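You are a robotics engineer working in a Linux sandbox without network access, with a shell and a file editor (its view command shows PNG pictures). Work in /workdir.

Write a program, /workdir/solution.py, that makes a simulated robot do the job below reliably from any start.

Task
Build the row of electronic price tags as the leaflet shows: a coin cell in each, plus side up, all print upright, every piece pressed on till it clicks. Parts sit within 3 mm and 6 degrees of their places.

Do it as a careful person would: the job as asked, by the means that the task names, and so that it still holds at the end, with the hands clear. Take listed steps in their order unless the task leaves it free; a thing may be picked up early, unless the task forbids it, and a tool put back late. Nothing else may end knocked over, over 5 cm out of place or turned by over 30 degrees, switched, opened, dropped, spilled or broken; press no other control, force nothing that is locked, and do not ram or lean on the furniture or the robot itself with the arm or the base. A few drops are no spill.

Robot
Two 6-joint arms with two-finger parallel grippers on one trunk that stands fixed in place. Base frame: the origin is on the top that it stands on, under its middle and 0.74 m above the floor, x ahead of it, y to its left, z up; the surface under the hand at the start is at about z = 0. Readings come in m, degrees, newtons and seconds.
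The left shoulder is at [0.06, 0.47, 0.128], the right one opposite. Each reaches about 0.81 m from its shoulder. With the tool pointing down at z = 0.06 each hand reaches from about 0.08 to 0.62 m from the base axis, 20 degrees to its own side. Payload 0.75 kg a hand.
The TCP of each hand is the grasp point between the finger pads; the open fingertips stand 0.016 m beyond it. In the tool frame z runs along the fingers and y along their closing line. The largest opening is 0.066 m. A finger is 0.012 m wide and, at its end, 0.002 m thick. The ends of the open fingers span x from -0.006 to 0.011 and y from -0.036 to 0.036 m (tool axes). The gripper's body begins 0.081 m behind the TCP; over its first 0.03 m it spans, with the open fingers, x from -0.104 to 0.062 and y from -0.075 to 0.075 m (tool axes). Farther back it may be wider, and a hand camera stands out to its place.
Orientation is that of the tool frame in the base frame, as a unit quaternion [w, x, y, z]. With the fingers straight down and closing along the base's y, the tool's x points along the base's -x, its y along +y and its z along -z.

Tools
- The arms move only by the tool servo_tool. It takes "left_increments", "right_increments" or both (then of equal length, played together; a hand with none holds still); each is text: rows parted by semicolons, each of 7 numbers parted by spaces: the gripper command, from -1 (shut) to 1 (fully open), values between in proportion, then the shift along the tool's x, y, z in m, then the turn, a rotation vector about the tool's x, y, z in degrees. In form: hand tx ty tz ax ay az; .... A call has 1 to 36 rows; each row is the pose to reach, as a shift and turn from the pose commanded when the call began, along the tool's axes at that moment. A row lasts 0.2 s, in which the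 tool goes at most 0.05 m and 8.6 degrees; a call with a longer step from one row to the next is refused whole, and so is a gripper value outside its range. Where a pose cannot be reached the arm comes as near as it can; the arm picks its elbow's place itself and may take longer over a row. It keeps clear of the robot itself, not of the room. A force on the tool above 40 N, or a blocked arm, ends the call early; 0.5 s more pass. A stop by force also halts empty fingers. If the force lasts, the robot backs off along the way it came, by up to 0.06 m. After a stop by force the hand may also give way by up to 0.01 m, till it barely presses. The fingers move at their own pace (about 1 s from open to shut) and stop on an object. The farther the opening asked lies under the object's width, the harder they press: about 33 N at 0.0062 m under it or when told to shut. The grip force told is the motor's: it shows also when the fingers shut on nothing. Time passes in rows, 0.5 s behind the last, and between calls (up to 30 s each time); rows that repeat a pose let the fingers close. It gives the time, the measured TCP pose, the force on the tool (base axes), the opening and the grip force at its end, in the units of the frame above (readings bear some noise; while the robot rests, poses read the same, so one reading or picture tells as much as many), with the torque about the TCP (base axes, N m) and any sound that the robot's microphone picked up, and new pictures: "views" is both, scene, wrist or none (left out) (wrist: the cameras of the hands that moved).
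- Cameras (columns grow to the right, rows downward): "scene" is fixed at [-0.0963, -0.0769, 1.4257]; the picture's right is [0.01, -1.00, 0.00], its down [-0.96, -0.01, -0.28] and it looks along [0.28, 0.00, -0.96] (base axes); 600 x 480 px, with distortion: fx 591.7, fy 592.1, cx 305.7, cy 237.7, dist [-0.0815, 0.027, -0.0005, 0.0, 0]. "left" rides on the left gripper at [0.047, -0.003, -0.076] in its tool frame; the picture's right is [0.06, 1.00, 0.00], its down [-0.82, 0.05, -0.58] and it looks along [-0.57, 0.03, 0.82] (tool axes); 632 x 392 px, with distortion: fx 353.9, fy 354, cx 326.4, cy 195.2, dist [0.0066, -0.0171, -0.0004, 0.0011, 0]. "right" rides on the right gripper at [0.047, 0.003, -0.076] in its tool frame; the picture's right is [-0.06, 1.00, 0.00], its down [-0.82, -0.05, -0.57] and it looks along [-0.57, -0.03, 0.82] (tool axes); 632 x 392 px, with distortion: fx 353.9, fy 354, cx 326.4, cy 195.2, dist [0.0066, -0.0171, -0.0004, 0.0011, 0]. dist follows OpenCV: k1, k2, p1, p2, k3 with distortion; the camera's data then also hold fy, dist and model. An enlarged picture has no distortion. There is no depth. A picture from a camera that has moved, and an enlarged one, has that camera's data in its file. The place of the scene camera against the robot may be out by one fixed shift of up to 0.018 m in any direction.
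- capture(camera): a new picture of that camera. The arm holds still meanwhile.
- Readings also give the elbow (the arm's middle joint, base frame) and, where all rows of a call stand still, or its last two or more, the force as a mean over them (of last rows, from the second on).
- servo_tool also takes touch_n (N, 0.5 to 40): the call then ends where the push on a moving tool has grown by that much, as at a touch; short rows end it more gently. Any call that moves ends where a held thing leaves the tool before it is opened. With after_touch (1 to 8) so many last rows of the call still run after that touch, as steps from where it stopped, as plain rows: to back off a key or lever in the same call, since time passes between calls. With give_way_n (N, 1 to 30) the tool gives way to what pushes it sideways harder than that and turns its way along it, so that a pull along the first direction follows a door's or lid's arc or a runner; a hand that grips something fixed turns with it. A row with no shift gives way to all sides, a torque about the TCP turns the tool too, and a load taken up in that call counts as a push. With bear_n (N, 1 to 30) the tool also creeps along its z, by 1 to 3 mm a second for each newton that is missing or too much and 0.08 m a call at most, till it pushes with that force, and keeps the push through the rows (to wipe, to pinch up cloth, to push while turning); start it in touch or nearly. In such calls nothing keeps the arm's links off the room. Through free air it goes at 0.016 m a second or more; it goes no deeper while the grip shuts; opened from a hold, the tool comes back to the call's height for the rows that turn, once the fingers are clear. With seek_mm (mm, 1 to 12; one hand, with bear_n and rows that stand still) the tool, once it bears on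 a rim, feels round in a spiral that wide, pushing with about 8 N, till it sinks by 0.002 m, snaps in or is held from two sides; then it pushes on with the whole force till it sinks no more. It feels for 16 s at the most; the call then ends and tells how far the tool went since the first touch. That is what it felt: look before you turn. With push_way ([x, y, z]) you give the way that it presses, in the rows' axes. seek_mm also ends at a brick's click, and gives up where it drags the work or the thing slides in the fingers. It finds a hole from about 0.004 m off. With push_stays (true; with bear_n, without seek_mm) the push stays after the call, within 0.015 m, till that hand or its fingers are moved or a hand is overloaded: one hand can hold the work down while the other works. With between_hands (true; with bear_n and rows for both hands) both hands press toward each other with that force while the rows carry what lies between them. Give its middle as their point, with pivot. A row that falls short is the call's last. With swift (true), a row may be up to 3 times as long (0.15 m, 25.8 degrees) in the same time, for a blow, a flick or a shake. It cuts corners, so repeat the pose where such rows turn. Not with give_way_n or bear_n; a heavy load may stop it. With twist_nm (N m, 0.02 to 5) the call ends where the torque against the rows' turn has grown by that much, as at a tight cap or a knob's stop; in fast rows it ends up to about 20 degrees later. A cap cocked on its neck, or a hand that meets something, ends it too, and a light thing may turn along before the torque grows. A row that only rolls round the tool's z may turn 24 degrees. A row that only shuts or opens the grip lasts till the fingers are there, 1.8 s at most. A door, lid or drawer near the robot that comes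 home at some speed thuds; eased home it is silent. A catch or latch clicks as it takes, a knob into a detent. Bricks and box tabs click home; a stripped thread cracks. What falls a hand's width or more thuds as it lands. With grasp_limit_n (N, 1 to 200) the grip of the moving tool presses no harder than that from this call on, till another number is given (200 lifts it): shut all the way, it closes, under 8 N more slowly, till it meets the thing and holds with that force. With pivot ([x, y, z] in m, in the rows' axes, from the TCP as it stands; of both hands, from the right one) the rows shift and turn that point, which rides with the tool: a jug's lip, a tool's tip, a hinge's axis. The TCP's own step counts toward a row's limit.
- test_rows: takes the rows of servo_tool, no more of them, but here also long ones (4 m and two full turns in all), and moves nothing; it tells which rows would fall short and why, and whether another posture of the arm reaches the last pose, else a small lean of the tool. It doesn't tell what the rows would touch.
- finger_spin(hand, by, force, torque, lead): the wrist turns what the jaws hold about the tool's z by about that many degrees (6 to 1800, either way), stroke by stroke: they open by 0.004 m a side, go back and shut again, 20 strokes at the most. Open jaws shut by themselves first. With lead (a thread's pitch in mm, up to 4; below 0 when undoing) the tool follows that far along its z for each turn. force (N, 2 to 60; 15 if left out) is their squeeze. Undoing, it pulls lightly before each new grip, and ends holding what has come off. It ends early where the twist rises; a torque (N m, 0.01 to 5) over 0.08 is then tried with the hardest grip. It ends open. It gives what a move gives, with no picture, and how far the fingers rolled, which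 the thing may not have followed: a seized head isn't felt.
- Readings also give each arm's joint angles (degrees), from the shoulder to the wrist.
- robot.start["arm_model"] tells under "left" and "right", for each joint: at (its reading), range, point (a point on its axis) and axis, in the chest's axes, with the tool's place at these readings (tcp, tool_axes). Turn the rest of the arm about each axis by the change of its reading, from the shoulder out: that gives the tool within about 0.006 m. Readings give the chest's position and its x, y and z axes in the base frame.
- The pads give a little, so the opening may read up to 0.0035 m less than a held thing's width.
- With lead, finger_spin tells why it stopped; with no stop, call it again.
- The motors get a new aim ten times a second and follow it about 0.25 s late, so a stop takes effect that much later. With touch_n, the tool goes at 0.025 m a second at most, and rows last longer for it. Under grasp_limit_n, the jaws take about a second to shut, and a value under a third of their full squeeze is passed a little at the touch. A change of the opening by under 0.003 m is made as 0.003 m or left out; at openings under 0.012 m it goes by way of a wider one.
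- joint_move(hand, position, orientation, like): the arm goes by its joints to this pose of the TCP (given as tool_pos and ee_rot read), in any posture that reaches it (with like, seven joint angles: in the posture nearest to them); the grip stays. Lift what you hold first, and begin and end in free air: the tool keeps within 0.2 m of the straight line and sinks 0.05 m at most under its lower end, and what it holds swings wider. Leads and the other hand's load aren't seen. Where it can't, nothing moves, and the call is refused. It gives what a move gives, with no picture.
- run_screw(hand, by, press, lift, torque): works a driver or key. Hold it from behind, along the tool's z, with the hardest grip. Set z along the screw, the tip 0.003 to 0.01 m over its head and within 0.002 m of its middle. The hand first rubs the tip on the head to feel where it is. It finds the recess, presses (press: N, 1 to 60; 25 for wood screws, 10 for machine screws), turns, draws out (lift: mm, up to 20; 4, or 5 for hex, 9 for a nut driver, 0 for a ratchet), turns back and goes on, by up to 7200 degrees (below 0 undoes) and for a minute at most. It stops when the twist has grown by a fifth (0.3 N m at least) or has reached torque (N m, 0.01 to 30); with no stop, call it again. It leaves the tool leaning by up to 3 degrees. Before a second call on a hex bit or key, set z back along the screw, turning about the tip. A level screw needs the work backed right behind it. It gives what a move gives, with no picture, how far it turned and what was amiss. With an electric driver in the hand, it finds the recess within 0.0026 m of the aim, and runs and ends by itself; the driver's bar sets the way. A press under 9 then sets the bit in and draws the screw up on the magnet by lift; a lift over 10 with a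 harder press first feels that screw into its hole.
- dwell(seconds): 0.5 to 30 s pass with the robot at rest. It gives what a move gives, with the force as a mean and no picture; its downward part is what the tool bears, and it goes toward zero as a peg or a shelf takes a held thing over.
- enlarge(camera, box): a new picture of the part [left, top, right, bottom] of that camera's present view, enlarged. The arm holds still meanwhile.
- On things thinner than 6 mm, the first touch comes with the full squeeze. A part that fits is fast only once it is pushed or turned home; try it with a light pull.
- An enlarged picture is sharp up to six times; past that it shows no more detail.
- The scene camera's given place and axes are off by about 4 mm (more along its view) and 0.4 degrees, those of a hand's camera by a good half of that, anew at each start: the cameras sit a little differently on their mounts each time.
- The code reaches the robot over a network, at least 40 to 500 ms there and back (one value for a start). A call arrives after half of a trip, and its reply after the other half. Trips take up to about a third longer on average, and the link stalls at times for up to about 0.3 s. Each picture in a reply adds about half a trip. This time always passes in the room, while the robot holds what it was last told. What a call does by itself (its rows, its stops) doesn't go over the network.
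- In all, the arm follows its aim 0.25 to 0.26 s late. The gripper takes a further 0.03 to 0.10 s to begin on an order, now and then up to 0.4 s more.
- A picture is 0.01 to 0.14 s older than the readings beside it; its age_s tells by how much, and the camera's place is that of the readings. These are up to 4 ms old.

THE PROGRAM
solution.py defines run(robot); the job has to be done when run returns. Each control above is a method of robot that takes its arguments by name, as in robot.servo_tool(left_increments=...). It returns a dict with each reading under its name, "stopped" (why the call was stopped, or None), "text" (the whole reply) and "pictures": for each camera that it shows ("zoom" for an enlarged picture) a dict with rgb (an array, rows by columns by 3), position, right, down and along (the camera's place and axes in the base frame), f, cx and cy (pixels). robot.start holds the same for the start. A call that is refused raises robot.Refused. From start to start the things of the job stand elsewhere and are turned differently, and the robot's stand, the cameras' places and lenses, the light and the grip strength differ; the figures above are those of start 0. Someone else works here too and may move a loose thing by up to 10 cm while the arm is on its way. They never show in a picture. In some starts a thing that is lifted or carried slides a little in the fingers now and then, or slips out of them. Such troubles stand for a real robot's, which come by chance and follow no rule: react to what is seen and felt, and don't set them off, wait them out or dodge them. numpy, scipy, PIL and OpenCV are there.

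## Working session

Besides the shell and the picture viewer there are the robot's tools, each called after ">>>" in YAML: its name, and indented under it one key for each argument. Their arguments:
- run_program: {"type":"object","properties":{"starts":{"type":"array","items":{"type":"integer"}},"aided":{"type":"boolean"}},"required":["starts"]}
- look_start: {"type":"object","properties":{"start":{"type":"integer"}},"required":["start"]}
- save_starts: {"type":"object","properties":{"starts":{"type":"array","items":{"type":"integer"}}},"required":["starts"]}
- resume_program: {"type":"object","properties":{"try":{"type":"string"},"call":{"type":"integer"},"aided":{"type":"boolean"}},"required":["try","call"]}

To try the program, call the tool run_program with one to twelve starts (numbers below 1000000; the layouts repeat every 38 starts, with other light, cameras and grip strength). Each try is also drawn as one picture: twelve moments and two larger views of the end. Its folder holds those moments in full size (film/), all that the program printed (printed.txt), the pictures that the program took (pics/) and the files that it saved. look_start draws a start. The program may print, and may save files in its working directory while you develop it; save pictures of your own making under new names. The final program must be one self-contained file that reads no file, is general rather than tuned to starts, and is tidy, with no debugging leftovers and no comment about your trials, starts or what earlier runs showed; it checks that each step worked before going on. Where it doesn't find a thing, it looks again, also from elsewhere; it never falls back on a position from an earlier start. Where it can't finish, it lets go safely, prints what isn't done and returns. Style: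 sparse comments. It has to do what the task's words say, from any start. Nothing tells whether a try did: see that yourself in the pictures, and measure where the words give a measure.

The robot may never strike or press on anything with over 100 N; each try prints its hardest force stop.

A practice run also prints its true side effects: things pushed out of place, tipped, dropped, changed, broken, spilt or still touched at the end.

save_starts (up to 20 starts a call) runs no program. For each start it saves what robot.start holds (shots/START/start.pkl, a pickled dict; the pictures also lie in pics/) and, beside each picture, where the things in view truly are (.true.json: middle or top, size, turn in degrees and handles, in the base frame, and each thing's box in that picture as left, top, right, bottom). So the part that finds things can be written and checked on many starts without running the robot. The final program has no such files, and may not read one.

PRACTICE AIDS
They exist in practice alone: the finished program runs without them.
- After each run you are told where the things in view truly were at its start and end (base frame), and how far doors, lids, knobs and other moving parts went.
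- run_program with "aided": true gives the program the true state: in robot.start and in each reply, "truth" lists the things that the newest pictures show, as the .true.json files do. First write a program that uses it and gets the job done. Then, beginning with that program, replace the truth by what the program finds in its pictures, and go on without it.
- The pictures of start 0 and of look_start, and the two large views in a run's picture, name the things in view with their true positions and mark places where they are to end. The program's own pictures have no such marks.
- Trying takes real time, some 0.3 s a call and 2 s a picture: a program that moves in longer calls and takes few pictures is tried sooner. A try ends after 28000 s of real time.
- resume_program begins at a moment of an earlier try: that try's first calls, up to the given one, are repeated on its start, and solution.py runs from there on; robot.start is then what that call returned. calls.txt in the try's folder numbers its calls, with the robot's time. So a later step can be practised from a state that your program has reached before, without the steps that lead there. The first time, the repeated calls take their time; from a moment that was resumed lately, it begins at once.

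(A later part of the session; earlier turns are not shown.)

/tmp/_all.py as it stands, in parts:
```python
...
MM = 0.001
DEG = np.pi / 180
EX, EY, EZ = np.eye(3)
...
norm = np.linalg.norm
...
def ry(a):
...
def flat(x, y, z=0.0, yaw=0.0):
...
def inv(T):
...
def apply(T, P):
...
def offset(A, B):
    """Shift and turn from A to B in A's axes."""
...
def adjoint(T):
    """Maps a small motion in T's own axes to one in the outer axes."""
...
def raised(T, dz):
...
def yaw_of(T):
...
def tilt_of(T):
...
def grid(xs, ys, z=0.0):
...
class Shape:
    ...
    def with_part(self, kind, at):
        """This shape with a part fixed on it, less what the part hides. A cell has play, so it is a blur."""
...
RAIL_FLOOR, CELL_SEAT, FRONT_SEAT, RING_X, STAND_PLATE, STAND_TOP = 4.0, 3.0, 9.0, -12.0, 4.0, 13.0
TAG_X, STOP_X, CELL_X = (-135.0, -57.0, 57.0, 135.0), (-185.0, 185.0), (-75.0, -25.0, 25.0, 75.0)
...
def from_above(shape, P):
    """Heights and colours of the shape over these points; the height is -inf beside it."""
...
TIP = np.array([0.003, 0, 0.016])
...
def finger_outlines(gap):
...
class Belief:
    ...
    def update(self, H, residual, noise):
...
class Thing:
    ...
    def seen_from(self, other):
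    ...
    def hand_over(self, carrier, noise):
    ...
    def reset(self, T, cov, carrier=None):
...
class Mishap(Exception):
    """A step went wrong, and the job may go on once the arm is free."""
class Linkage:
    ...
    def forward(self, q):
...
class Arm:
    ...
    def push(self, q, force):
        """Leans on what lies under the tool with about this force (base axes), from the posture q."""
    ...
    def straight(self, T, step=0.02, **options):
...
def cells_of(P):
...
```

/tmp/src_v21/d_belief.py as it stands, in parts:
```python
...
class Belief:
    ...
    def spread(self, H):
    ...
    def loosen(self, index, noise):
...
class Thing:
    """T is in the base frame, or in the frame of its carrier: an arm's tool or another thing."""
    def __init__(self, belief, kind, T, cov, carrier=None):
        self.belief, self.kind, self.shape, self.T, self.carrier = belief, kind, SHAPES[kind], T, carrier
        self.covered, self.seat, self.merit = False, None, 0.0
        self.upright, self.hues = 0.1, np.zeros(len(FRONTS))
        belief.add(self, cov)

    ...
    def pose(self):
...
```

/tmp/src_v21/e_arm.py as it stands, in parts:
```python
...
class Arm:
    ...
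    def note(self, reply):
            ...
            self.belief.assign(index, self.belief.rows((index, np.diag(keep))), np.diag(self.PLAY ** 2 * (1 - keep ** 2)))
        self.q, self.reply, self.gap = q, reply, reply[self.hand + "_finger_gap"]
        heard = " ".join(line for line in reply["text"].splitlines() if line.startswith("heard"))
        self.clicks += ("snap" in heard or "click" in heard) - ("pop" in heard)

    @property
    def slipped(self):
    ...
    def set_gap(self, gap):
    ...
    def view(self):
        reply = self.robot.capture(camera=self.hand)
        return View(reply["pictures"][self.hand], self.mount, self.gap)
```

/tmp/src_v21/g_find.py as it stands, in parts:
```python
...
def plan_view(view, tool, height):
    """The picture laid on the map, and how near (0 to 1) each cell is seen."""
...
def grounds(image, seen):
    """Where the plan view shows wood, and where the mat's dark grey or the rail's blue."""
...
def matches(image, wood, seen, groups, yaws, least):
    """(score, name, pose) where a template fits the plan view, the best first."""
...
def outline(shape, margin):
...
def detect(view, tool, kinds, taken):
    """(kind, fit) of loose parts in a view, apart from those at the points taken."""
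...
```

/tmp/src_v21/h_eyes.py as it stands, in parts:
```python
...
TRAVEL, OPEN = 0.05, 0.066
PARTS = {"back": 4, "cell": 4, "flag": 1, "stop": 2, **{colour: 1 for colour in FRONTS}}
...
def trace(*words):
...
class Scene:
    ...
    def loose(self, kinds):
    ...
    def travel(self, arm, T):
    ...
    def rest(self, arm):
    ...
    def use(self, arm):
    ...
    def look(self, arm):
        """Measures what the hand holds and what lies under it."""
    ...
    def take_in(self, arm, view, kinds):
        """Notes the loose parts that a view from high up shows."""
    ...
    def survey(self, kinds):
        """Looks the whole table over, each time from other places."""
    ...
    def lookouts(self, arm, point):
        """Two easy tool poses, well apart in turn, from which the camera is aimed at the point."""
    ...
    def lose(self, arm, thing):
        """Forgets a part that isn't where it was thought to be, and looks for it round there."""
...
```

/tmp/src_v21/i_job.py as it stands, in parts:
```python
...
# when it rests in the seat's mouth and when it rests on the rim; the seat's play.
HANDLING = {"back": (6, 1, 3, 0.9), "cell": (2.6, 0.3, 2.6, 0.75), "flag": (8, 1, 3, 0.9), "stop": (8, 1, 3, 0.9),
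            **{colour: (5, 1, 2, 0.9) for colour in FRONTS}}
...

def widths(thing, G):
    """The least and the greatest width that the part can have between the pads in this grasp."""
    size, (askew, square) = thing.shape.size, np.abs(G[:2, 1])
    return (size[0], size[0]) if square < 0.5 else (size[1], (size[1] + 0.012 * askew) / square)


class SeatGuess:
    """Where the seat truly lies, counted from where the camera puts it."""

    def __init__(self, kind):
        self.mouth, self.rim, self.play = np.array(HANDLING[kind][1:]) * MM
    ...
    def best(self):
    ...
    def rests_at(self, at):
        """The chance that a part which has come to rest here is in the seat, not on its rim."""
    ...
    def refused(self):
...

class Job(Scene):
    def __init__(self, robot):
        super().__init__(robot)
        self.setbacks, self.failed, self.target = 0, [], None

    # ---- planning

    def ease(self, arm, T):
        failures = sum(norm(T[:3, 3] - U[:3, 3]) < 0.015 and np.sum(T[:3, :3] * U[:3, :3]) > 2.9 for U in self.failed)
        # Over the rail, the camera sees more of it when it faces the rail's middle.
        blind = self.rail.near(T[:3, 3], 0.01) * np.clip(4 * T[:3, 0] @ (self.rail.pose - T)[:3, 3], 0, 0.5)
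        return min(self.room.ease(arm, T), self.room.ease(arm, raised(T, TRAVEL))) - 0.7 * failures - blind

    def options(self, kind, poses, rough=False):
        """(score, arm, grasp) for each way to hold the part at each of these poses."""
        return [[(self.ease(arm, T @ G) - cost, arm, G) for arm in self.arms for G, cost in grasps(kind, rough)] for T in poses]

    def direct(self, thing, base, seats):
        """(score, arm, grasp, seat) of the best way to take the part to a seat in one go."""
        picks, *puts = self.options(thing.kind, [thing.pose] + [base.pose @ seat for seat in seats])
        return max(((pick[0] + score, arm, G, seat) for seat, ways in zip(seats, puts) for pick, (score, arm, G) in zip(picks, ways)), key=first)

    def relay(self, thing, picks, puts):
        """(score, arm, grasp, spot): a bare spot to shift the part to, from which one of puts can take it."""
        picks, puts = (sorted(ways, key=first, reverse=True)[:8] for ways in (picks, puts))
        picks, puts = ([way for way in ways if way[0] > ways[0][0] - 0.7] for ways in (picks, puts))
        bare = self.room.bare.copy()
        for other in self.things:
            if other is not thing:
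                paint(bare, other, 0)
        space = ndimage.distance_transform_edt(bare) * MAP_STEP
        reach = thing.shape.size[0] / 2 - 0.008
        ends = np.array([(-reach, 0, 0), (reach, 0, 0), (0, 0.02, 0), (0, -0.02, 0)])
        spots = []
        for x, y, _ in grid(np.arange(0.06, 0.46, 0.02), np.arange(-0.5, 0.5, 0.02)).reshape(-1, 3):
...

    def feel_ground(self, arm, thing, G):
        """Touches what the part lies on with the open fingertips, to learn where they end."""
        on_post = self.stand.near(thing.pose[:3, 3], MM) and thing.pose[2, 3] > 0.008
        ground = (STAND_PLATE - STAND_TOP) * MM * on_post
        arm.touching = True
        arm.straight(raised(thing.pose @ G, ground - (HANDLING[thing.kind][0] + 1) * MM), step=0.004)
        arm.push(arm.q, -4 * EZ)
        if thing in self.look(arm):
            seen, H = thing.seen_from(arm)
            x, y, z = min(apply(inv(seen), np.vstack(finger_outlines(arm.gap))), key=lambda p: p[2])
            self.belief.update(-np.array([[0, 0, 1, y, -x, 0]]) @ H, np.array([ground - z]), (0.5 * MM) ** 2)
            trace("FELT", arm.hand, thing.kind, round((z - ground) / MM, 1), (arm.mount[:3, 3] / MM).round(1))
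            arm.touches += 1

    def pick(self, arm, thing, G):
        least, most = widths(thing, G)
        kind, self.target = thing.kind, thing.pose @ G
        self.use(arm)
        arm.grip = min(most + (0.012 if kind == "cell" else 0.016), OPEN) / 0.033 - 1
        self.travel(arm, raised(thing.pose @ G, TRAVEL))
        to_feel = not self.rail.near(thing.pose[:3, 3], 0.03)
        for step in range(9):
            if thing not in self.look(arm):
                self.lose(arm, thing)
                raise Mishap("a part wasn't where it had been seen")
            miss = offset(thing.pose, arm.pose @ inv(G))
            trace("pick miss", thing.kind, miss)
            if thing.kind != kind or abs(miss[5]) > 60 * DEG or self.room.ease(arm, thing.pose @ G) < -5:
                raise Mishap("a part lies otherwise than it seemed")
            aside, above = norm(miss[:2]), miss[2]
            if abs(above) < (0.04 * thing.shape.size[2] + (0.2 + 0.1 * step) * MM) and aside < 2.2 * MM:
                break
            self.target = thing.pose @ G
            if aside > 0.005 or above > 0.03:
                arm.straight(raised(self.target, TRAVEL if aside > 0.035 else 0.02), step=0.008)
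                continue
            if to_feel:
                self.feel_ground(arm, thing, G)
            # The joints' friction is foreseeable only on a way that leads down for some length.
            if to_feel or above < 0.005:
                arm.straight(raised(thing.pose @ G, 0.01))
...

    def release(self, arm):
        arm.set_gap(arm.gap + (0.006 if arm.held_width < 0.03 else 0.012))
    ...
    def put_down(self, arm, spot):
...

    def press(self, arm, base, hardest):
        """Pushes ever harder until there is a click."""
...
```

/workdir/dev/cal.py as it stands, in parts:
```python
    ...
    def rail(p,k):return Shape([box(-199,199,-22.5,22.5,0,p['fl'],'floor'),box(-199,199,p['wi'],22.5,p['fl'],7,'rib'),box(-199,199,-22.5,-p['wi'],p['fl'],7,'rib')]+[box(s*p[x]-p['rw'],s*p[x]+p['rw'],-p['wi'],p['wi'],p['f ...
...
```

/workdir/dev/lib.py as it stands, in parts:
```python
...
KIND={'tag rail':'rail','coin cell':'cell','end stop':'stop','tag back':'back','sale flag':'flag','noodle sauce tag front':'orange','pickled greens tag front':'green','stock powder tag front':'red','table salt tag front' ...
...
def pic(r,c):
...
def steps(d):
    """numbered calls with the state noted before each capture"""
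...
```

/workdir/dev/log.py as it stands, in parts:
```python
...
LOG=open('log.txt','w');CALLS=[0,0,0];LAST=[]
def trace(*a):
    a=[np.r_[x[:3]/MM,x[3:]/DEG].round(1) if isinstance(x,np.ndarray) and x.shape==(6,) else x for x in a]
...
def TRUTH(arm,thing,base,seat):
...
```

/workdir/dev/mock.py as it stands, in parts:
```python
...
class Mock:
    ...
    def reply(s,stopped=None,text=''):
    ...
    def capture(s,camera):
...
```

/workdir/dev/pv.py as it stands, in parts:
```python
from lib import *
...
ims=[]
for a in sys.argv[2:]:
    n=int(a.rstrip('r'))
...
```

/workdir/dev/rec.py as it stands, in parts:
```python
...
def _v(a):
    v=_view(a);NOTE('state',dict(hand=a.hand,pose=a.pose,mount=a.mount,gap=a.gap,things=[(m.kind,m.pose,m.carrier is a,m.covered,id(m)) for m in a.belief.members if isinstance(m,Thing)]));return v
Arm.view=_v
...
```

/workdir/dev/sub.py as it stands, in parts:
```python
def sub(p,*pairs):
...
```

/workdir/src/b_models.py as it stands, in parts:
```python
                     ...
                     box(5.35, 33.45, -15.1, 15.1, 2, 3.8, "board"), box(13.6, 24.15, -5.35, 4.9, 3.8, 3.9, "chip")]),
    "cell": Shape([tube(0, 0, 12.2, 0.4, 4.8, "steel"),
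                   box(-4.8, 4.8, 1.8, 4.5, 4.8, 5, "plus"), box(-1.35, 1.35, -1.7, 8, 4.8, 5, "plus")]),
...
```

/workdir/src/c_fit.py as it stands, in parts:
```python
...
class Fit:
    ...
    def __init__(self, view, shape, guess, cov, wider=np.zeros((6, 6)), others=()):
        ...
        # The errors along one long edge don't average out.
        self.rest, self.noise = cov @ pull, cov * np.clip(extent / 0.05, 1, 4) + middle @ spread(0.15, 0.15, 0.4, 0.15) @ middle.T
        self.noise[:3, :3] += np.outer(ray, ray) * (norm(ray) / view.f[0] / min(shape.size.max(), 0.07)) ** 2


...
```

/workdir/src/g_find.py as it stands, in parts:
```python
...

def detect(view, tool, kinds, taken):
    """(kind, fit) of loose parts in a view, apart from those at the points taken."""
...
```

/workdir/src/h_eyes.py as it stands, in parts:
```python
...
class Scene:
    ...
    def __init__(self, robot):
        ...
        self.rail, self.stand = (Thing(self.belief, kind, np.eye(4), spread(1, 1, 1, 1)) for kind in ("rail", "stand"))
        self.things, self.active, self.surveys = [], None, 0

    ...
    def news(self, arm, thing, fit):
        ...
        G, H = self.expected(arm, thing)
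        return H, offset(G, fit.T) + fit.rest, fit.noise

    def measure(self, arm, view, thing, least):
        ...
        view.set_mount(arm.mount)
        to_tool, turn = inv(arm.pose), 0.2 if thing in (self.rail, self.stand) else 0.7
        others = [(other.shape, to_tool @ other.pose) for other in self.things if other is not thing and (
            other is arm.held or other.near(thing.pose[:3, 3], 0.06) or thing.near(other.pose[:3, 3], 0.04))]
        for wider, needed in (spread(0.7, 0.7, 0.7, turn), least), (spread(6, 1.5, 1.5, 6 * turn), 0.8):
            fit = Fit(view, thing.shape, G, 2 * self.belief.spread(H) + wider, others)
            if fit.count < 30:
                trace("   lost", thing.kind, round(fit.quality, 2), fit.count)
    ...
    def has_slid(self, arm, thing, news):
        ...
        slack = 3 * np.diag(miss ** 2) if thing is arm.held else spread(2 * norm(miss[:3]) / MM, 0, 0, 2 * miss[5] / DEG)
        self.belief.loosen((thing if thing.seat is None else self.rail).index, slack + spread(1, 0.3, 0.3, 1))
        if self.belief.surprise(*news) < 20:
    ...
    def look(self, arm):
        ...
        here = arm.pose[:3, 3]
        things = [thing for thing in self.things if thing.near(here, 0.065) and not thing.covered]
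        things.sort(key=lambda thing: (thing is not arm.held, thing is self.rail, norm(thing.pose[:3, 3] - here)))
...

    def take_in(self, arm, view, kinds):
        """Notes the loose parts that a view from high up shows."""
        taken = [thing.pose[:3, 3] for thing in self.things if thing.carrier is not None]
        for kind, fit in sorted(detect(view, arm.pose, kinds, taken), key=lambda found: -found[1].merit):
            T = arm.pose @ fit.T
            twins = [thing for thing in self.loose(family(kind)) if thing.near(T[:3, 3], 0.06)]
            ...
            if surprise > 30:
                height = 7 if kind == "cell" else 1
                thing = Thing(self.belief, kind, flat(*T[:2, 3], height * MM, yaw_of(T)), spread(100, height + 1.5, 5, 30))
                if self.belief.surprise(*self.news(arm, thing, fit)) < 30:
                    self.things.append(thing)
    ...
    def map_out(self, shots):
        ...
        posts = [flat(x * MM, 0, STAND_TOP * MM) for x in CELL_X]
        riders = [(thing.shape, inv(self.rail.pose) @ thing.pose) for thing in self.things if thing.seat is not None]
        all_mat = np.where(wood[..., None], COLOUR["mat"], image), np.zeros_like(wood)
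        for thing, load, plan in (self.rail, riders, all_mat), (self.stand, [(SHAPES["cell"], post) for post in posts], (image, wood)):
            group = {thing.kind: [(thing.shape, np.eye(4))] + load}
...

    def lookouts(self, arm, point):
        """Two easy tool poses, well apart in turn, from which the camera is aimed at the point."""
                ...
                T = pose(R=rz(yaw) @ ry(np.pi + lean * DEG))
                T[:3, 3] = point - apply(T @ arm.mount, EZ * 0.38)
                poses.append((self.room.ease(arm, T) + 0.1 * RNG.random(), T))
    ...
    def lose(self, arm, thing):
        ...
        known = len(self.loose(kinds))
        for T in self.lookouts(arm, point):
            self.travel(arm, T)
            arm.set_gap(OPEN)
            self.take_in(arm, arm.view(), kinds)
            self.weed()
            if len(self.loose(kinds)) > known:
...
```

View /workdir/dev/m.png

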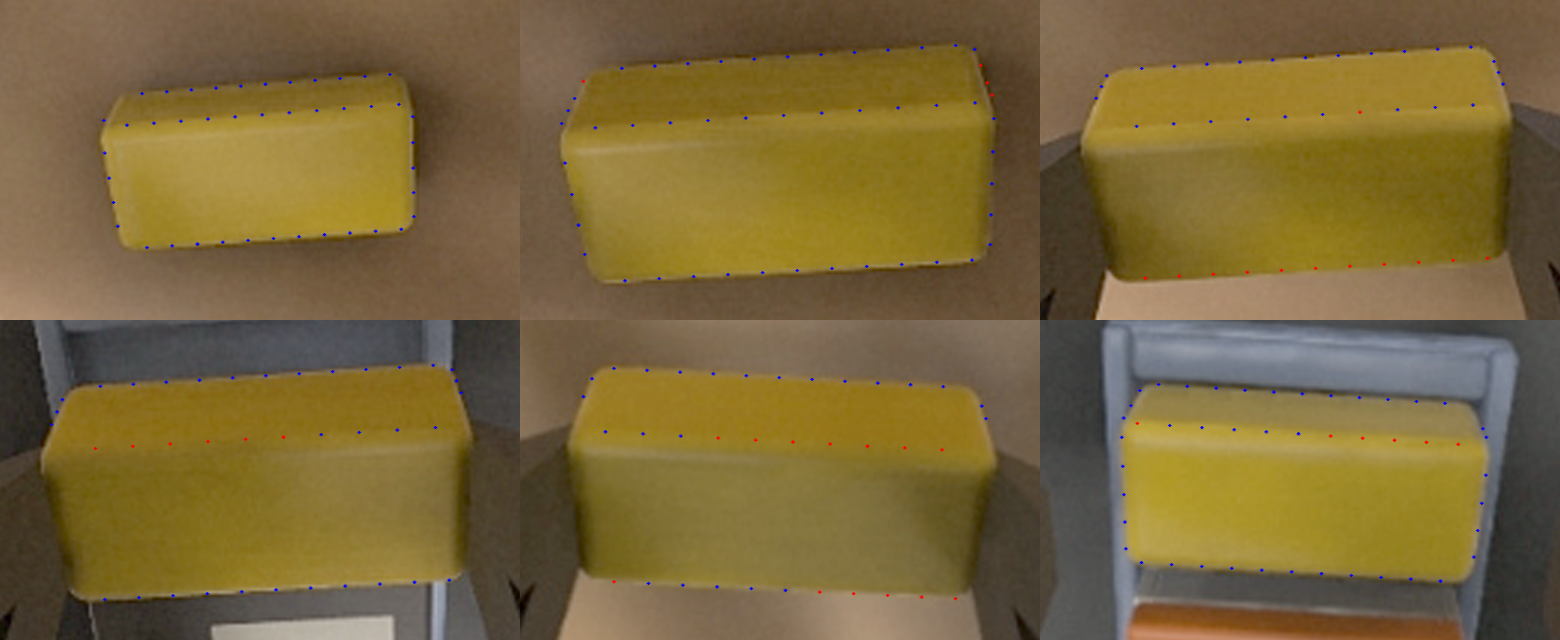

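```bash
cd /workdir/dev; cat > _e.py <<'E'
from sub import *
sub('b_models.py',('tube(0, 0, 12.2, 0.4, 4.8, "steel")','tube(0, 0, 12.07, 0.4, 4.8, "steel")'))
sub('c_fit.py',
('''        self.rest, self.noise = cov @ pull, cov * np.clip(extent / 0.05, 1, 4) + middle @ spread(0.15, 0.15, 0.4, 0.15) @ middle.T
        self.noise[:3, :3] += np.outer(ray, ray) * (norm(ray) / view.f[0] / min(shape.size.max(), 0.07)) ** 2
''','''        self.rest, self.noise = cov @ pull, cov * np.clip(extent / 0.05, 1, 4) + middle @ spread(0.15, 0.15, 0, 0.15) @ middle.T
        self.depth_noise = middle @ spread(0, 0, 0.4, 0) @ middle.T
        self.depth_noise[:3, :3] += np.outer(ray, ray) * (norm(ray) / view.f[0] / min(shape.size.max(), 0.07)) ** 2
'''))
sub('d_belief.py',
('''        self.covered, self.seat, self.merit = False, None, 0.0
        self.upright, self.hues = 0.1, np.zeros(len(FRONTS))
''','''        self.merit, self.upright, self.hues = 0.0, 0.1, np.zeros(len(FRONTS))
'''))
sub('e_arm.py',
('''        self.q, self.reply, self.gap = q, reply, reply[self.hand + "_finger_gap"]
        heard''','''        self.q, self.reply, self.gap = q, reply, reply[self.hand + "_finger_gap"]
        self.listen(reply)

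    def listen(self, reply):
        heard'''),
('''        reply = self.robot.capture(camera=self.hand)
''','''        reply = self.robot.capture(camera=self.hand)
        self.listen(reply)
'''))
cut('g_find.py','def detect(',None,'''def detect(view, tool, kinds, seated, fallen):
    """(kind, fit) of loose parts in a view. Round the point fallen they may lie on other things, and tilted."""
    image, near = plan_view(view, tool, 0.01)
    seen = near > 0.1
    wood, dark = grounds(image, seen)
    ground = wood | dark | ~seen
    groups = {kind: [(SHAPES[kind], np.eye(4))] for kind in kinds}
    rims = {kind: (outline(SHAPES[kind], -0.3 * SHAPES[kind].size[:2].min()), outline(SHAPES[kind], 0.009)) for kind in kinds}
    found, tried, taken = [], [], []
    for score, kind, T in matches(image, wood, seen, groups, np.arange(12) * 15 * DEG, 0.55 if fallen is None else 0.4):
        at = T[:2, 3]
        anyhow = fallen is not None and norm(at - fallen[:2]) < 0.11
        inner, outer = (cells_of(apply(T, rim)) for rim in rims[kind])
        if wood[inner].mean() > 0.35 or not anyhow and (ground[inner].mean() > 0.8 or ground[outer].mean() < 0.75):
            continue
        if len(tried) > 30 or any(norm(at - p[:2]) < 0.028 for p in taken + [p for other, p in seated if other in family(kind)]):
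            continue
        if any(kind in family(other) and norm(at - U[:2, 3]) < 0.018 and (kind == "cell" or abs(T[:, 0] @ U[:, 0]) > 0.9) for other, U in tried):
            continue
        tried.append((kind, T))
        G = inv(tool) @ raised(T, 0.01 - 0.8 * SHAPES[kind].size[2])
        ray = apply(inv(G), view.mount[:3, 3])
        cov = spread(2, 1, 12 if anyhow else 3, 20 if kind == "cell" else 6)
        cov[:3, :3] += np.outer(ray, ray) * (0.008 / norm(ray)) ** 2
        turns = [flat(0, 0, 0, a) for a in np.linspace(0, 2 * np.pi, {"stop": 1, "cell": 6}.get(kind, 2), endpoint=False)]
        fits = [Fit(view, SHAPES[kind], G @ turn, adjoint(turn).T @ cov @ adjoint(turn)) for turn in turns]
        alike, kind, fit = max(((likeness(view, k, fit.T), k, fit) for k in family(kind) for fit in fits), key=lambda c: c[0] + c[2].quality)
        trace("     try", kind, at.round(3), round(score, 2), round(fit.quality, 2), round(alike, 2), fit.count)
        if fit.quality > 0.8 and fit.count > 25 and alike > (0.4 if kind == "cell" else 0.75) or kind == "back" and fit.quality > 0.6:
            fit.merit, fit.anyhow = alike + fit.quality, anyhow
            found.append((kind, fit))
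            taken.append(apply(tool, fit.T[:3, 3]))
    return found
''')
sub('h_eyes.py',
("self.things, self.active, self.surveys = [], None, 0","self.things, self.seated, self.active, self.surveys = [], [], None, 0"),
('''        return H, offset(G, fit.T) + fit.rest, fit.noise
''','''        # The fingers hide the ends of a short part, whose rounded edges then tell little of depth and tilt.
        doubt = 60 if thing is arm.held and thing.kind in ("flag", "stop") else 1
        return H, offset(G, fit.T) + fit.rest, fit.noise + doubt * fit.depth_noise
'''),
("to_tool, turn = inv(arm.pose), 0.2 if thing in (self.rail, self.stand) else 0.7","to_tool, is_rail = inv(arm.pose), thing is self.rail"),
('''        for wider, needed in (spread(0.7, 0.7, 0.7, turn), least), (spread(6, 1.5, 1.5, 6 * turn), 0.8):
            fit = Fit(view, thing.shape, G, 2 * self.belief.spread(H) + wider, others)
''','''        for wider, needed in (spread(0.7 + is_rail, 0.7, 0.7, 0.6), least), (spread(6, 1.5, 1.5, 3), 0.8):
            # Along the rail, like edges follow closely, and one is easily taken for the next.
            fit = max((Fit(view, thing.shape, G @ flat(x * MM, 0), 2 * self.belief.spread(H), wider, others)
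                       for x in (0, -3.5, 3.5)[:1 + 2 * is_rail]), key=lambda fit: fit.quality)
'''),
("self.belief.loosen((thing if thing.seat is None else self.rail).index, slack","self.belief.loosen(thing.index, slack"),
("if thing.near(here, 0.065) and not thing.covered]","if thing.near(here, 0.065)]"),
("    def take_in(self, arm, view, kinds):","    def take_in(self, arm, view, kinds, fallen=None):"),
('''        taken = [thing.pose[:3, 3] for thing in self.things if thing.carrier is not None]
        for kind, fit in sorted(detect(view, arm.pose, kinds, taken), key=lambda found: -found[1].merit):
''','''        seated = [(kind, apply(self.rail.pose, at)) for kind, at in self.seated]
        for kind, fit in sorted(detect(view, arm.pose, kinds, seated, fallen), key=lambda found: -found[1].merit):
'''),
('''                height = 7 if kind == "cell" else 1
                thing = Thing(self.belief, kind, flat(*T[:2, 3], height * MM, yaw_of(T)), spread(100, height + 1.5, 5, 30))
''','''                height, tilt = (7, 15) if fit.anyhow or kind == "cell" else (1, 5)
                thing = Thing(self.belief, kind, flat(*T[:2, 3], height * MM, yaw_of(T)), spread(100, height + 1.5, tilt, 30))
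'''),
('''        riders = [(thing.shape, inv(self.rail.pose) @ thing.pose) for thing in self.things if thing.seat is not None]
''',''),
("(self.rail, riders, all_mat)","(self.rail, [], all_mat)"),
("    def lookouts(self, arm, point):","    def lookouts(self, arm, point, distance):"),
("apply(T @ arm.mount, EZ * 0.38)","apply(T @ arm.mount, EZ * distance)"),
('''        for T in self.lookouts(arm, point):
            self.travel(arm, T)
            arm.set_gap(OPEN)
            self.take_in(arm, arm.view(), kinds)
''','''        for T in self.lookouts(arm, point, 0.25) + self.lookouts(arm, point, 0.38):
            self.travel(arm, T)
            arm.set_gap(OPEN)
            self.take_in(arm, arm.view(), kinds, point)
'''))
E
python3 _e.py; cat > t20.py <<'E'
"""detect on recorded views: t20.py RUN kind fallen_x fallen_y n..."""
from lib import *
import lib
lib.trace=lambda *a:print(*a) if os.environ.get('V') else None
S={s['n']:s for s in steps('../runs/'+sys.argv[1])};kind=sys.argv[2];fallen=np.array([float(sys.argv[3]),float(sys.argv[4]),0])
for n in map(int,sys.argv[5:]):
    s=S[n];st=s['state'];v=View(pic(s['r'],st['hand']),st['mount'],st['gap']);t0=time.time()
    f=detect(v,st['pose'],family(kind),[],fallen)
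    print(n,'%.1fs'%(time.time()-t0),'z',st['pose'][2,3].round(2),[(k,(st['pose']@x.T)[:3,3].round(3),round(tilt_of(st['pose']@x.T)/DEG),round(yaw_of(st['pose']@x.T)/DEG),float(round(x.merit,2))) for k,x in f])
print([(t['centre'],t['tilt'],t['yaw']) for t in s['r']['truth'] if KIND.get(t['name'])==kind])
E
V=1 python3 t20.py 021_start24 cell .21 -.029 326 329 361 | cut -c1-330 | head -60
```

```text
     try cell [0.1  0.01] 0.71 0.45 0.3 44
     try cell [0.04 0.17] 0.7 0.24 0.28 37
     try cell [0.07 0.05] 0.69 0.13 0.28 45
     try cell [0.08 0.16] 0.68 0.03 0.31 37
     try cell [ 0.29 -0.14] 0.64 0.9 0.27 48
     try cell [0.04 0.1 ] 0.63 0.02 0.28 40
     try cell [ 0.32 -0.12] 0.63 0.72 0.12 50
     try cell [0.08 0.09] 0.6 0.12 0.29 34
     try cell [0.04 0.12] 0.57 0.03 0.29 37
     try cell [ 0.21 -0.02] 0.53 0.84 0.42 55
     try cell [ 0.2 -0.1] 0.5 0.38 0.29 32
     try cell [0.21 0.07] 0.49 0.47 0.31 43
     try cell [0.23 0.07] 0.47 0.43 0.34 49
     try cell [0.13 0.05] 0.46 0.05 0.27 39
326 1.0s z 0.29 [('cell', array([ 0.21, -0.02, -0.  ]), 25, -50, 1.26)]
     try cell [ 0.21 -0.03] 0.66 1.0 0.36 49
     try cell [ 0.1  -0.01] 0.63 0.41 0.28 39
     try cell [ 0.38 -0.14] 0.58 0.75 0.05 36
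     try cell [ 0.22 -0.09] 0.49 0.61 0.34 38
     try cell [0.22 0.08] 0.48 0.55 0.1 47
329 0.5s z 0.24 []
     try cell [ 0.21 -0.02] 0.65 0.93 0.62 85
     try cell [-0.02  0.  ] 0.52 0.43 0.11 35
     try cell [0.22 0.07] 0.5 0.37 0.17 83
     try cell [ 0.2 -0.1] 0.47 0.43 0.21 75
     try cell [0.1  0.01] 0.46 0.56 0.35 80
361 0.5s z 0.08 [('cell', array([ 0.21, -0.02,  0.01]), 28, -103, 1.55)]
[([0.386, -0.07, 0.013], 0, -81.0), ([0.35, 0.198, 0.013], 0, -84.0), ([0.217, -0.02, 0.013], 30, -105.0), ([0.376, 0.008, 0.013], 0, -83.0)]
```

```bash
cd /workdir/dev; cat > _e.py <<'E'
from sub import *
sub('g_find.py',('(0.4 if kind == "cell" else 0.75)','(0.3 if kind == "cell" else 0.75)'))
sub('h_eyes.py',("self.lookouts(arm, point, 0.25)","self.lookouts(arm, point, 0.21)"))
cut('i_job.py','HANDLING = {','def widths','''HANDLING = {"back": (6, 1, 3, 0.9), "cell": (2.2, 0.5, 2.6, 0.75), "flag": (8, 1, 3, 0.9), "stop": (8, 1, 3, 0.9),
            **{colour: (5, 1, 2, 0.9) for colour in FRONTS}}
# The leaflet's steps: each part's kind, and its seat along and above the rail in mm.
STEPS = ([("back", x, RAIL_FLOOR) for x in TAG_X],
         [("cell", x + RING_X, RAIL_FLOOR + CELL_SEAT) for x in TAG_X],
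         [(kind, x, RAIL_FLOOR + FRONT_SEAT) for kind, x in zip(FRONTS, TAG_X)],
         [("flag", 0, RAIL_FLOOR)],
         [("stop", x, RAIL_FLOOR) for x in STOP_X])
MAX_SETBACKS, MAX_SURVEYS = 12, 5


class GiveUp(Exception):
    pass


def grasps(kind, rough=False):
    """Tool poses in the part's frame, each with its drawback; rough ones only serve to shift a part."""
    long = SHAPES[kind].size[0] > 0.05
    turns, leans, shifts = (0,), (0, 10, -10, 20, -20), (-6 * long,)
    if kind == "cell":
        turns, leans = (range(0, 180, 15), (0, 15, -15)) if rough else ((90,), (0,))
    elif rough:
        turns, leans, shifts = ((0, 20, -20, 35, -35), (0, 20, -20, 35, -35), (-6, -22, 22)) if long else ((0, 90), (0, 20, -20, 35, -35), (0,))
    for turn in turns:
        for half in (0, np.pi):
            for lean in leans:
                for shift in shifts:
                    G = flat(0, 0, HANDLING[kind][0] * MM, half) @ flat(shift * MM, 0, 0, turn * DEG) @ pose(R=ry(np.pi + lean * DEG))
                    yield G @ pose(-TIP), abs(lean) / 50 + long * (abs(turn) / 50 + abs(shift + 6) / 100) + 0.1 * (turn == 90)


''')
cut('i_job.py','def widths','class SeatGuess','''def widths(thing, G):
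    """The least and the greatest width that the part can have between the pads in this grasp, and the opening for it."""
    size, (askew, square) = thing.shape.size, np.abs(G[:2, 1])
    if thing.kind == "cell":
        return size[0], size[0], size[0] + 0.011
    least, most = (size[0], size[0]) if square < 0.5 else (size[1], (size[1] + 0.012 * askew) / square)
    return least, most, min(most + 0.016, OPEN)


''')
cut('i_job.py','class Job(Scene)','    def relay(','''class Job(Scene):
    def __init__(self, robot):
        super().__init__(robot)
        self.todo = [list(step) for step in STEPS]
        self.failed, self.target = [], None

    # ---- planning

    def ease(self, arm, T):
        failures = sum(norm(T[:3, 3] - U[:3, 3]) < 0.015 and np.sum(T[:3, :3] * U[:3, :3]) > 2.9 for U in self.failed)
        # Over the rail, the camera sees more of it when it faces the rail's middle.
        blind = self.rail.near(T[:3, 3], 0.01) * np.clip(4 * T[:3, 0] @ (self.rail.pose - T)[:3, 3], 0, 0.5)
        return min(self.room.ease(arm, T), self.room.ease(arm, raised(T, TRAVEL))) - 0.7 * failures - blind

    def hindrance(self, thing, G):
        """Grows with how far the open fingertips would reach into the table or into other things."""
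        half = widths(thing, G)[2] / 2
        tips = apply(thing.pose @ G, TIP + grid((-0.005, 0.005), (-half - 0.003, -half, half, half + 0.003)).reshape(-1, 3))
        depth = min(0, thing.pose[2, 3]) - tips[:, 2].min()
        for other in self.things:
            if other is not thing and other.near(thing.pose[:3, 3], 0.06):
                P = apply(inv(other.pose), tips)
                depth = max(depth, (from_above(other.shape, P * (1, 1, 0))[0] - P[:, 2]).max())
        return np.clip(depth / MM, 0, 3)

    def picks(self, thing, rough=False):
        """(score, arm, grasp) for each way to take the part up."""
        ways = [(G, cost + self.hindrance(thing, G)) for G, cost in grasps(thing.kind, rough)]
        return [(self.ease(arm, thing.pose @ G) - cost, arm, G) for arm in self.arms for G, cost in ways]

    def puts(self, kind, seat):
        return [(self.ease(arm, self.rail.pose @ seat @ G) - cost, arm, G) for arm in self.arms for G, cost in grasps(kind)]

''')
cut('i_job.py','    def feel_ground(','    def release(','''    def feel_ground(self, arm, thing, G):
        """Touches what the part lies on with the open fingertips, to learn where they end."""
        ground = (STAND_PLATE - STAND_TOP) * MM * (thing.pose[2, 3] > 0.008)
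        arm.touching = True
        arm.straight(raised(thing.pose @ G, ground - (HANDLING[thing.kind][0] + 1) * MM), step=0.004)
        arm.push(arm.q, -4 * EZ)
        if thing in self.look(arm):
            seen, H = thing.seen_from(arm)
            x, y, z = min(apply(inv(seen), np.vstack(finger_outlines(arm.gap))), key=lambda p: p[2])
            if abs(ground - z) < 5 * MM:
                self.belief.update(-np.array([[0, 0, 1, y, -x, 0]]) @ H, np.array([ground - z]), (0.5 * MM) ** 2)
                arm.touches += 1
            trace("FELT", arm.hand, thing.kind, round((z - ground) / MM, 1), (arm.mount[:3, 3] / MM).round(1))

    def has_plain_ground(self, thing):
        """Whether the part lies level on one of the stand's posts, or on the table far from the rail and the stand."""
        at = thing.pose[:3, 3]
        if self.stand in self.things and self.stand.near(at, 0.03):
            local = apply(inv(self.stand.pose), at) / MM
            return thing.kind == "cell" and min(norm(local - (x, 0, STAND_TOP)) for x in CELL_X) < 4
        return at[2] < 0.008 and tilt_of(thing.pose) < 5 * DEG and not self.rail.near(at, 0.06)

    def pick(self, arm, thing, G):
        least, most, opening = widths(thing, G)
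        kind, self.target = thing.kind, thing.pose @ G
        self.use(arm)
        arm.grip = opening / 0.033 - 1
        self.travel(arm, raised(thing.pose @ G, TRAVEL))
        to_feel = arm.touches < 3 or kind == "cell"
        for step in range(9):
            if thing not in self.look(arm):
                self.lose(arm, thing)
                raise Mishap("a part wasn't where it had been seen")
            miss = offset(thing.pose, arm.pose @ inv(G))
            trace("pick miss", thing.kind, miss)
            if thing.kind != kind or abs(miss[5]) > 60 * DEG or self.room.ease(arm, thing.pose @ G) < -5:
                raise Mishap("a part lies otherwise than it seemed")
            aside, above = norm(miss[:2]), miss[2]
            if abs(above) < (0.04 * thing.shape.size[2] + (0.2 + 0.1 * step) * MM) and aside < 2.2 * MM:
                break
            self.target = thing.pose @ G
            if aside > 0.005 or above > 0.03:
                arm.straight(self.target @ pose(-EZ * (TRAVEL if aside > 0.035 else 0.02)) if tilt_of(thing.pose) > 8 * DEG
                             else raised(self.target, TRAVEL if aside > 0.035 else 0.02), step=0.008)
                continue
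            to_feel = to_feel and self.has_plain_ground(thing)
            if to_feel:
                self.feel_ground(arm, thing, G)
            # The joints' friction is foreseeable only on a way that leads down for some length.
            if to_feel or above < 0.005:
                arm.straight(raised(thing.pose @ G, 0.01))
            to_feel = arm.touching = False
            arm.straight(thing.pose @ G, step=0.006)
        else:
            raise Mishap("the hand didn't get to its grasp")
        arm.set_gap(0)
        trace("shut", arm.gap)
        if not least - 4 * MM < arm.gap < most + 2 * MM:
            arm.set_gap(opening)
            self.belief.loosen(thing.index, spread(4, 1, 2, 8))
            raise Mishap("a grasp missed")
        skew = (most - least) / MM
        thing.hand_over(arm, spread(1.5 + 0.15 * skew, 0.5, 1.5, 2 + 0.6 * skew))
        arm.held, arm.held_width, arm.clicks = thing, least, 0
        arm.straight(raised(arm.pose, 0.035))
        self.look(arm)
        trace("held", offset(inv(G), thing.T))

''')
sub('i_job.py',
('''            miss = offset(thing.pose, arm.pose @ inv(G))
''','''            miss = offset(thing.pose, arm.pose @ inv(G))
            miss[:3] = arm.pose[:3, 3] - (thing.pose @ G)[:3, 3] + (arm.pose - thing.pose @ G)[:3, :3] @ TIP
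'''),
('''                arm.straight(self.target @ pose(-EZ * (TRAVEL if aside > 0.035 else 0.02)) if tilt_of(thing.pose) > 8 * DEG
                             else raised(self.target, TRAVEL if aside > 0.035 else 0.02), step=0.008)
''','''                arm.straight(raised(self.target, TRAVEL if aside > 0.035 else 0.02), step=0.008)
'''),
('''            miss = offset(thing.pose, arm.pose @ inv(G))
            miss[:3] = arm.pose[:3, 3] - (thing.pose @ G)[:3, 3] + (arm.pose - thing.pose @ G)[:3, :3] @ TIP
''','''            miss = apply(arm.pose, TIP) - apply(thing.pose @ G, TIP)
            turned = norm(offset(arm.pose, thing.pose @ G)[3:])
'''),
('trace("pick miss", thing.kind, miss)','trace("pick miss", thing.kind, (miss / MM).round(1), round(turned / DEG))'),
("abs(miss[5]) > 60 * DEG","turned > 60 * DEG"))
cut('i_job.py','    def press(',None,'''    def press(self, arm, hardest):
        """Pushes ever harder until there is a click."""
        q = arm.q
        for force in range(15, hardest + 1, 5):
            steady = arm.push(q, -force * self.rail.pose[:3, 2])
            trace("push", force, arm.reply.get(arm.hand + "_mean force"), arm.clicks, offset(arm.link.forward(q), arm.link.forward(arm.q)))
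            if arm.clicks > 0 or not steady:
                break
        arm.push(q, -2 * EZ)
        self.belief.loosen(self.rail.index, spread(1.0, 0.2, 0.2, 0.3))
        self.belief.loosen(arm.held.index, spread(0.3, 0.5, 1, 0.2))

    def misfit(self, arm, thing, seat):
        """Looks, and tells how the part lies against its seat."""
        found = self.look(arm)
        miss = offset(self.rail.pose @ seat, thing.pose)
        trace("  miss", thing.kind, miss, thing in found, self.rail in found, TRUTH(arm, thing, self.rail, seat))
        return miss

    def lower(self, arm, seat):
        """Sets the held part down, each time where its seat most likely is; True once it is in."""
        thing, presses, guess = arm.held, 0, SeatGuess(arm.held.kind)
        drops_in, aim = thing.kind == "cell", np.zeros(2)
        self.target = self.rail.pose @ seat @ inv(thing.T)

        def goal(height):
            T = self.rail.pose @ seat @ flat(*aim, height) @ inv(thing.T)
            if norm(offset(self.target, T)[3:]) > 15 * DEG:
                raise Mishap("the part sits askew in the fingers")
            return T

        self.travel(arm, max((goal(0.04) @ pose(EY * y) for y in (0.04, -0.04)), key=lambda T: self.room.ease(arm, T)))
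        found = self.look(arm)
        arm.straight(goal(0.025))
        if self.rail not in found + self.look(arm):
            self.things.remove(self.rail)
            raise Mishap("the rail wasn't where it had been seen")
        for attempt in range(14):
            arm.straight(goal(guess.rim + 0.0035), step=0.008)
            arm.touching = False
            trace("hover", (aim / MM).round(1))
            miss = self.misfit(arm, thing, seat)
            if norm(miss[:2] - aim) + abs(miss[5]) * thing.shape.size[0] / 2 * (not drops_in) > 2 * MM and attempt % 3 < 2:
                continue
            arm.touching = True
            arm.straight(goal(0), step=0.002)
            arm.push(arm.q, -4 * EZ)
            self.belief.loosen(self.rail.index, spread(1.0, 0.1, 0.1, 0.15))
            chance = guess.rests_at(self.misfit(arm, thing, seat))
            trace("down", attempt, round(chance, 2))
            if drops_in and chance > 0.6 - 0.03 * attempt:
                return True
            if not drops_in and arm.clicks <= 0 and chance > 0.3 - 0.02 * attempt:
                presses += 1
                self.press(arm, 30 if presses < 3 else 40)
                guess.refused()
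            if arm.clicks > 0 or presses == 5:
                break
            aim = guess.best()
        return arm.clicks > 0

    def insert(self, arm, place, seat):
        thing = arm.held
        try:
            home = self.lower(arm, seat)
        except Mishap:
            home = arm.clicks > 0
            if not home:
                raise
        if not home:
            arm.straight(raised(arm.pose, 0.02), step=0.007)
            arm.touching = False
            raise Mishap(f"a {thing.kind} part didn't go home")
        seated = seat @ flat(0, 0, 0, yaw_of(inv(self.rail.pose @ seat) @ thing.pose))
        thing.reset(seated, spread(1.5, 1, 4, 3) if thing.kind == "cell" else spread(0.5, 0.3, 1, 2), self.rail)
        thing.hand_over(None, 0)
        arm.held = None
        if thing.kind != "cell":
            self.enter(thing, place)
        self.release(arm)
        if thing.kind == "cell" and thing not in self.look(arm):
            self.lose(arm, thing)
        trace("PUT", thing.kind, offset(self.rail.pose @ seat, thing.pose), TRUTH(arm, thing, self.rail, seat))

    def enter(self, thing, place):
        """From now on the part counts as a piece of the rail."""
        kind, x, z = place
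        trace("SEATED", kind)
        self.things.remove(thing)
        self.seated.append((kind, np.array([x, 0, z]) * MM))
        self.rail.shape = self.rail.shape.with_part(*self.seated[-1])
        self.todo[0].remove(place)

    def recover(self):
        """Takes the arm off what it met and empties its hand."""
        arm = self.active
        self.use(arm)
        thing = arm.held
        if arm.slipped:
            arm.held = None
            thing.hand_over(None, 0)
            self.lose(arm, thing)
        elif thing:
            holding = [(0, arm, inv(thing.T))]
            self.put_down(arm, self.relay(thing, holding, holding)[3])

    # ---- the order of work

    def plans(self):
        """(score, arm, grasp, part, place, seat) for each way to take a part to an open place in one go."""
        for place in self.todo[0]:
            kind, x, z = place
            for seat in [flat(x * MM, 0, z * MM, turn) for turn in (0, np.pi)[:1 + (kind == "stop")]]:
                puts = self.puts(kind, seat)
                for thing in self.loose([kind]):
                    for pick, (score, arm, G) in zip(self.picks(thing), puts):
                        yield pick[0] + score, arm, G, thing, place, seat

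    def advance(self):
        """Brings the easiest part to its place or nearer to it; looks again if none is known."""
        for thing in self.loose(["cell"]):
            for kind, x, z in self.todo[0]:
                miss = offset(self.rail.pose @ flat(x * MM, 0, z * MM), thing.pose)
                if kind == "cell" and norm(miss[:2]) < 2 * MM and abs(miss[2]) < 2.5 * MM and norm(miss[3:5]) < 6 * DEG:
                    return self.enter(thing, (kind, x, z))
        plans, kind = list(self.plans()), self.todo[0][0][0]
        if not plans or self.rail not in self.things:
            if self.surveys == MAX_SURVEYS:
                raise GiveUp("a part or the rail can't be found")
            return self.survey(family(kind) if self.surveys else [kind for kind in PARTS if kind != "cell"])
        score, arm, G, thing, place, seat = max(plans, key=lambda plan: plan[0] + 0.3 * (plan[1] is self.active))
        trace("PLAN", thing.kind, thing.pose[:3, 3].round(3), seat[0, 3], arm.hand, round(score, 2))
        spot = None
        if score < -2:
            shift = self.relay(thing, self.picks(thing, rough=True), self.puts(thing.kind, seat))
            trace("RELAY", round(shift[0], 2), shift[1] and shift[1].hand, shift[1] and shift[3][:3, 3])
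            if shift[0] > score + 0.5:
                score, arm, G, spot = shift
        if score < -8:
            self.things.remove(thing)
            raise Mishap(f"a {thing.kind} part is out of reach")
        self.pick(arm, thing, G)
        if spot is None:
            self.insert(arm, place, seat)
        else:
            self.put_down(arm, spot)

    def build(self):
        self.use(self.arms[1])
        self.use(self.arms[0])
        setbacks = 0
        for _ in range(120):
            self.todo = [step for step in self.todo if step]
            if not self.todo:
                return
            try:
                self.recover()
                self.advance()
            except (Mishap, self.robot.Refused) as mishap:
                trace("MISHAP", mishap)
                setbacks += 1
                self.failed += [] if self.target is None else [self.target]
                if setbacks == MAX_SETBACKS:
                    raise GiveUp(f"too many steps failed; the last: {mishap}")
        raise GiveUp("the work doesn't get on")

    def withdraw(self):
        """Leaves the hand empty and clear of the work."""
        for _ in range(3):
            try:
                self.recover()
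                return self.rest(self.active)
            except (Mishap, self.robot.Refused) as mishap:
                print("Couldn't withdraw:", mishap)


def run(robot):
    job = Job(robot)
    try:
        job.build()
    except (GiveUp, Mishap, robot.Refused) as reason:
        print(f"Stopped: {reason}. Not fitted:", ", ".join(kind for step in job.todo for kind, _, _ in step))
    job.withdraw()
''')
E
python3 _e.py; sed -i 's/m.covered,id/False,id/' rec.py; sed -i 's/^def trace(\*a):/def trace(*a):\n    if str(a[0]).startswith("     try") and a[4]<.75:return/' log.py
./build.sh dev/log.py dev/rec.py; (time timeout 570 python3 mock.py 1 0.08 0.15) 2>&1 | tail -20
```

```text
1618 solution.py
mock: moved back
mock: moved back
mock: moved back
mock: moved back
mock: slip back
mock: moved black
mock: moved red
mock: slip green
Stopped: a part or the rail can't be found. Not fitted: green, flag, stop, stop
mock: seated 11 of 15 sim 1002 real 338

real	5m38.648s
user	7m19.256s
sys	0m6.986s
```

```bash
cd /workdir/dev; grep -nE "MISHAP|LOSE|SEATED|RELAY|located" /tmp/mock/log.txt | cut -c1-110 | tail -32; awk '/LOSE green/{f=1} f' /tmp/mock/log.txt | grep -v "see " | head -30 | cut -c1-130
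```

```text
70:  32   72 p14    located rail [ 0.36  -0.015  0.   ] 0.91
81:  32   72 p14    located stand [ 0.24  -0.018  0.   ] 0.89
90:  35   81 p15 LOSE back [ 0.135 -0.056  0.   ]
93:  38   86 p16 MISHAP a part wasn't where it had been seen
108:  45  101 p19 LOSE back [0.435 0.091 0.001]
111:  52  114 p21 MISHAP a part wasn't where it had been seen
151:  87  171 p32 SEATED back
159:  94  181 p34 LOSE back [0.229 0.388 0.   ]
162:  98  185 p35 MISHAP a part wasn't where it had been seen
167: 100  190 p36 LOSE back [ 0.086 -0.057 -0.   ]
170: 103  194 p37 MISHAP a part wasn't where it had been seen
197: 128  230 p46 SEATED back
212: 147  260 p51 MISHAP the part slipped
213: 148  263 p51 LOSE back [ 0.161 -0.036  0.078]
246: 176  304 p61 SEATED back
249: 178  307 p61 RELAY -1.43 left [0.44 0.26 0.  ]
288: 223  378 p76 SEATED back
329: 254  416 p87 SEATED cell
366: 280  447 p97 SEATED cell
404: 307  487 p107 SEATED cell
436: 333  517 p117 SEATED cell
443: 338  523 p119 LOSE black [ 0.269 -0.224  0.   ]
446: 342  531 p120 MISHAP a part wasn't where it had been seen
471: 363  563 p128 SEATED black
477: 368  572 p129 LOSE red [ 0.151 -0.233  0.001]
480: 371  579 p130 MISHAP a part wasn't where it had been seen
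505: 393  618 p138 SEATED red
518: 407  637 p142 MISHAP the part slipped
519: 408  640 p142 LOSE green [ 0.389 -0.068  0.083]
521: 420  658 p146 RELAY -0.41 right [0.12 0.04 0.  ]
557: 460  726 p160 SEATED orange
 408  640 p142 LOSE green [ 0.389 -0.068  0.083]
 420  658 p146 PLAN orange [ 0.387 -0.493  0.001] -0.135 right -9.0
 420  658 p146 RELAY -0.41 right [0.12 0.04 0.  ]
 422  666 p147 pick miss orange [-0.3 -0.1 50.1] 1
 424  668 p148 pick miss orange [ 0.3 -0.1 20.2] 0
 426  670 p149 pick miss orange [-0.3 -0.2  0. ] 0
 427  671 p149 shut 0.0367
 429  673 p150 held [-0.2  0.2 -0.1  0.1 -0.2  0.1]
 437  687 p152 PLAN orange [0.12  0.04  0.001] -0.135 left 0.0
 441  699 p153 pick miss orange [ 0.5 -0.6 50.6] 0
 443  701 p154 pick miss orange [ 0.4  0.3 19.5] 0
 445  704 p155 pick miss orange [0.4 0.1 0.3] 0
 446  705 p155 shut 0.0367
 448  706 p156 held [-0.4  0.  -0.3  0.1 -0.  -0.1]
 454  717 p158 hover [0. 0.]
 455  717 p159   miss orange [-0.  -0.3  5.2  0.  -0.   0. ] True True true -0.2 -0.3 5 yaw 0 tilt 0
 458  721 p160   miss orange [ 0.4  0.1  1.   0.1 -0.2  0. ] True True true 0.2 0.1 1 yaw -0 tilt 0
 458  721 p160 down 0 0.77
 459  724 p160 !! servo_tool None heard: snap
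 459  724 p160 push 15 [0, 0, 0] 1 [ 0.  0. -0. -0.  0. -0.]
 460  726 p160 SEATED orange
 462  728 p160 PUT orange [ 0.  0.  0. -0.  0.  0.] true 0.2 0.1 1 yaw -0 tilt 0
```

```bash
cd /workdir/dev; python3 pv.py /tmp/mock 409r 412r 415r 418r
```

```text
(no output)
```

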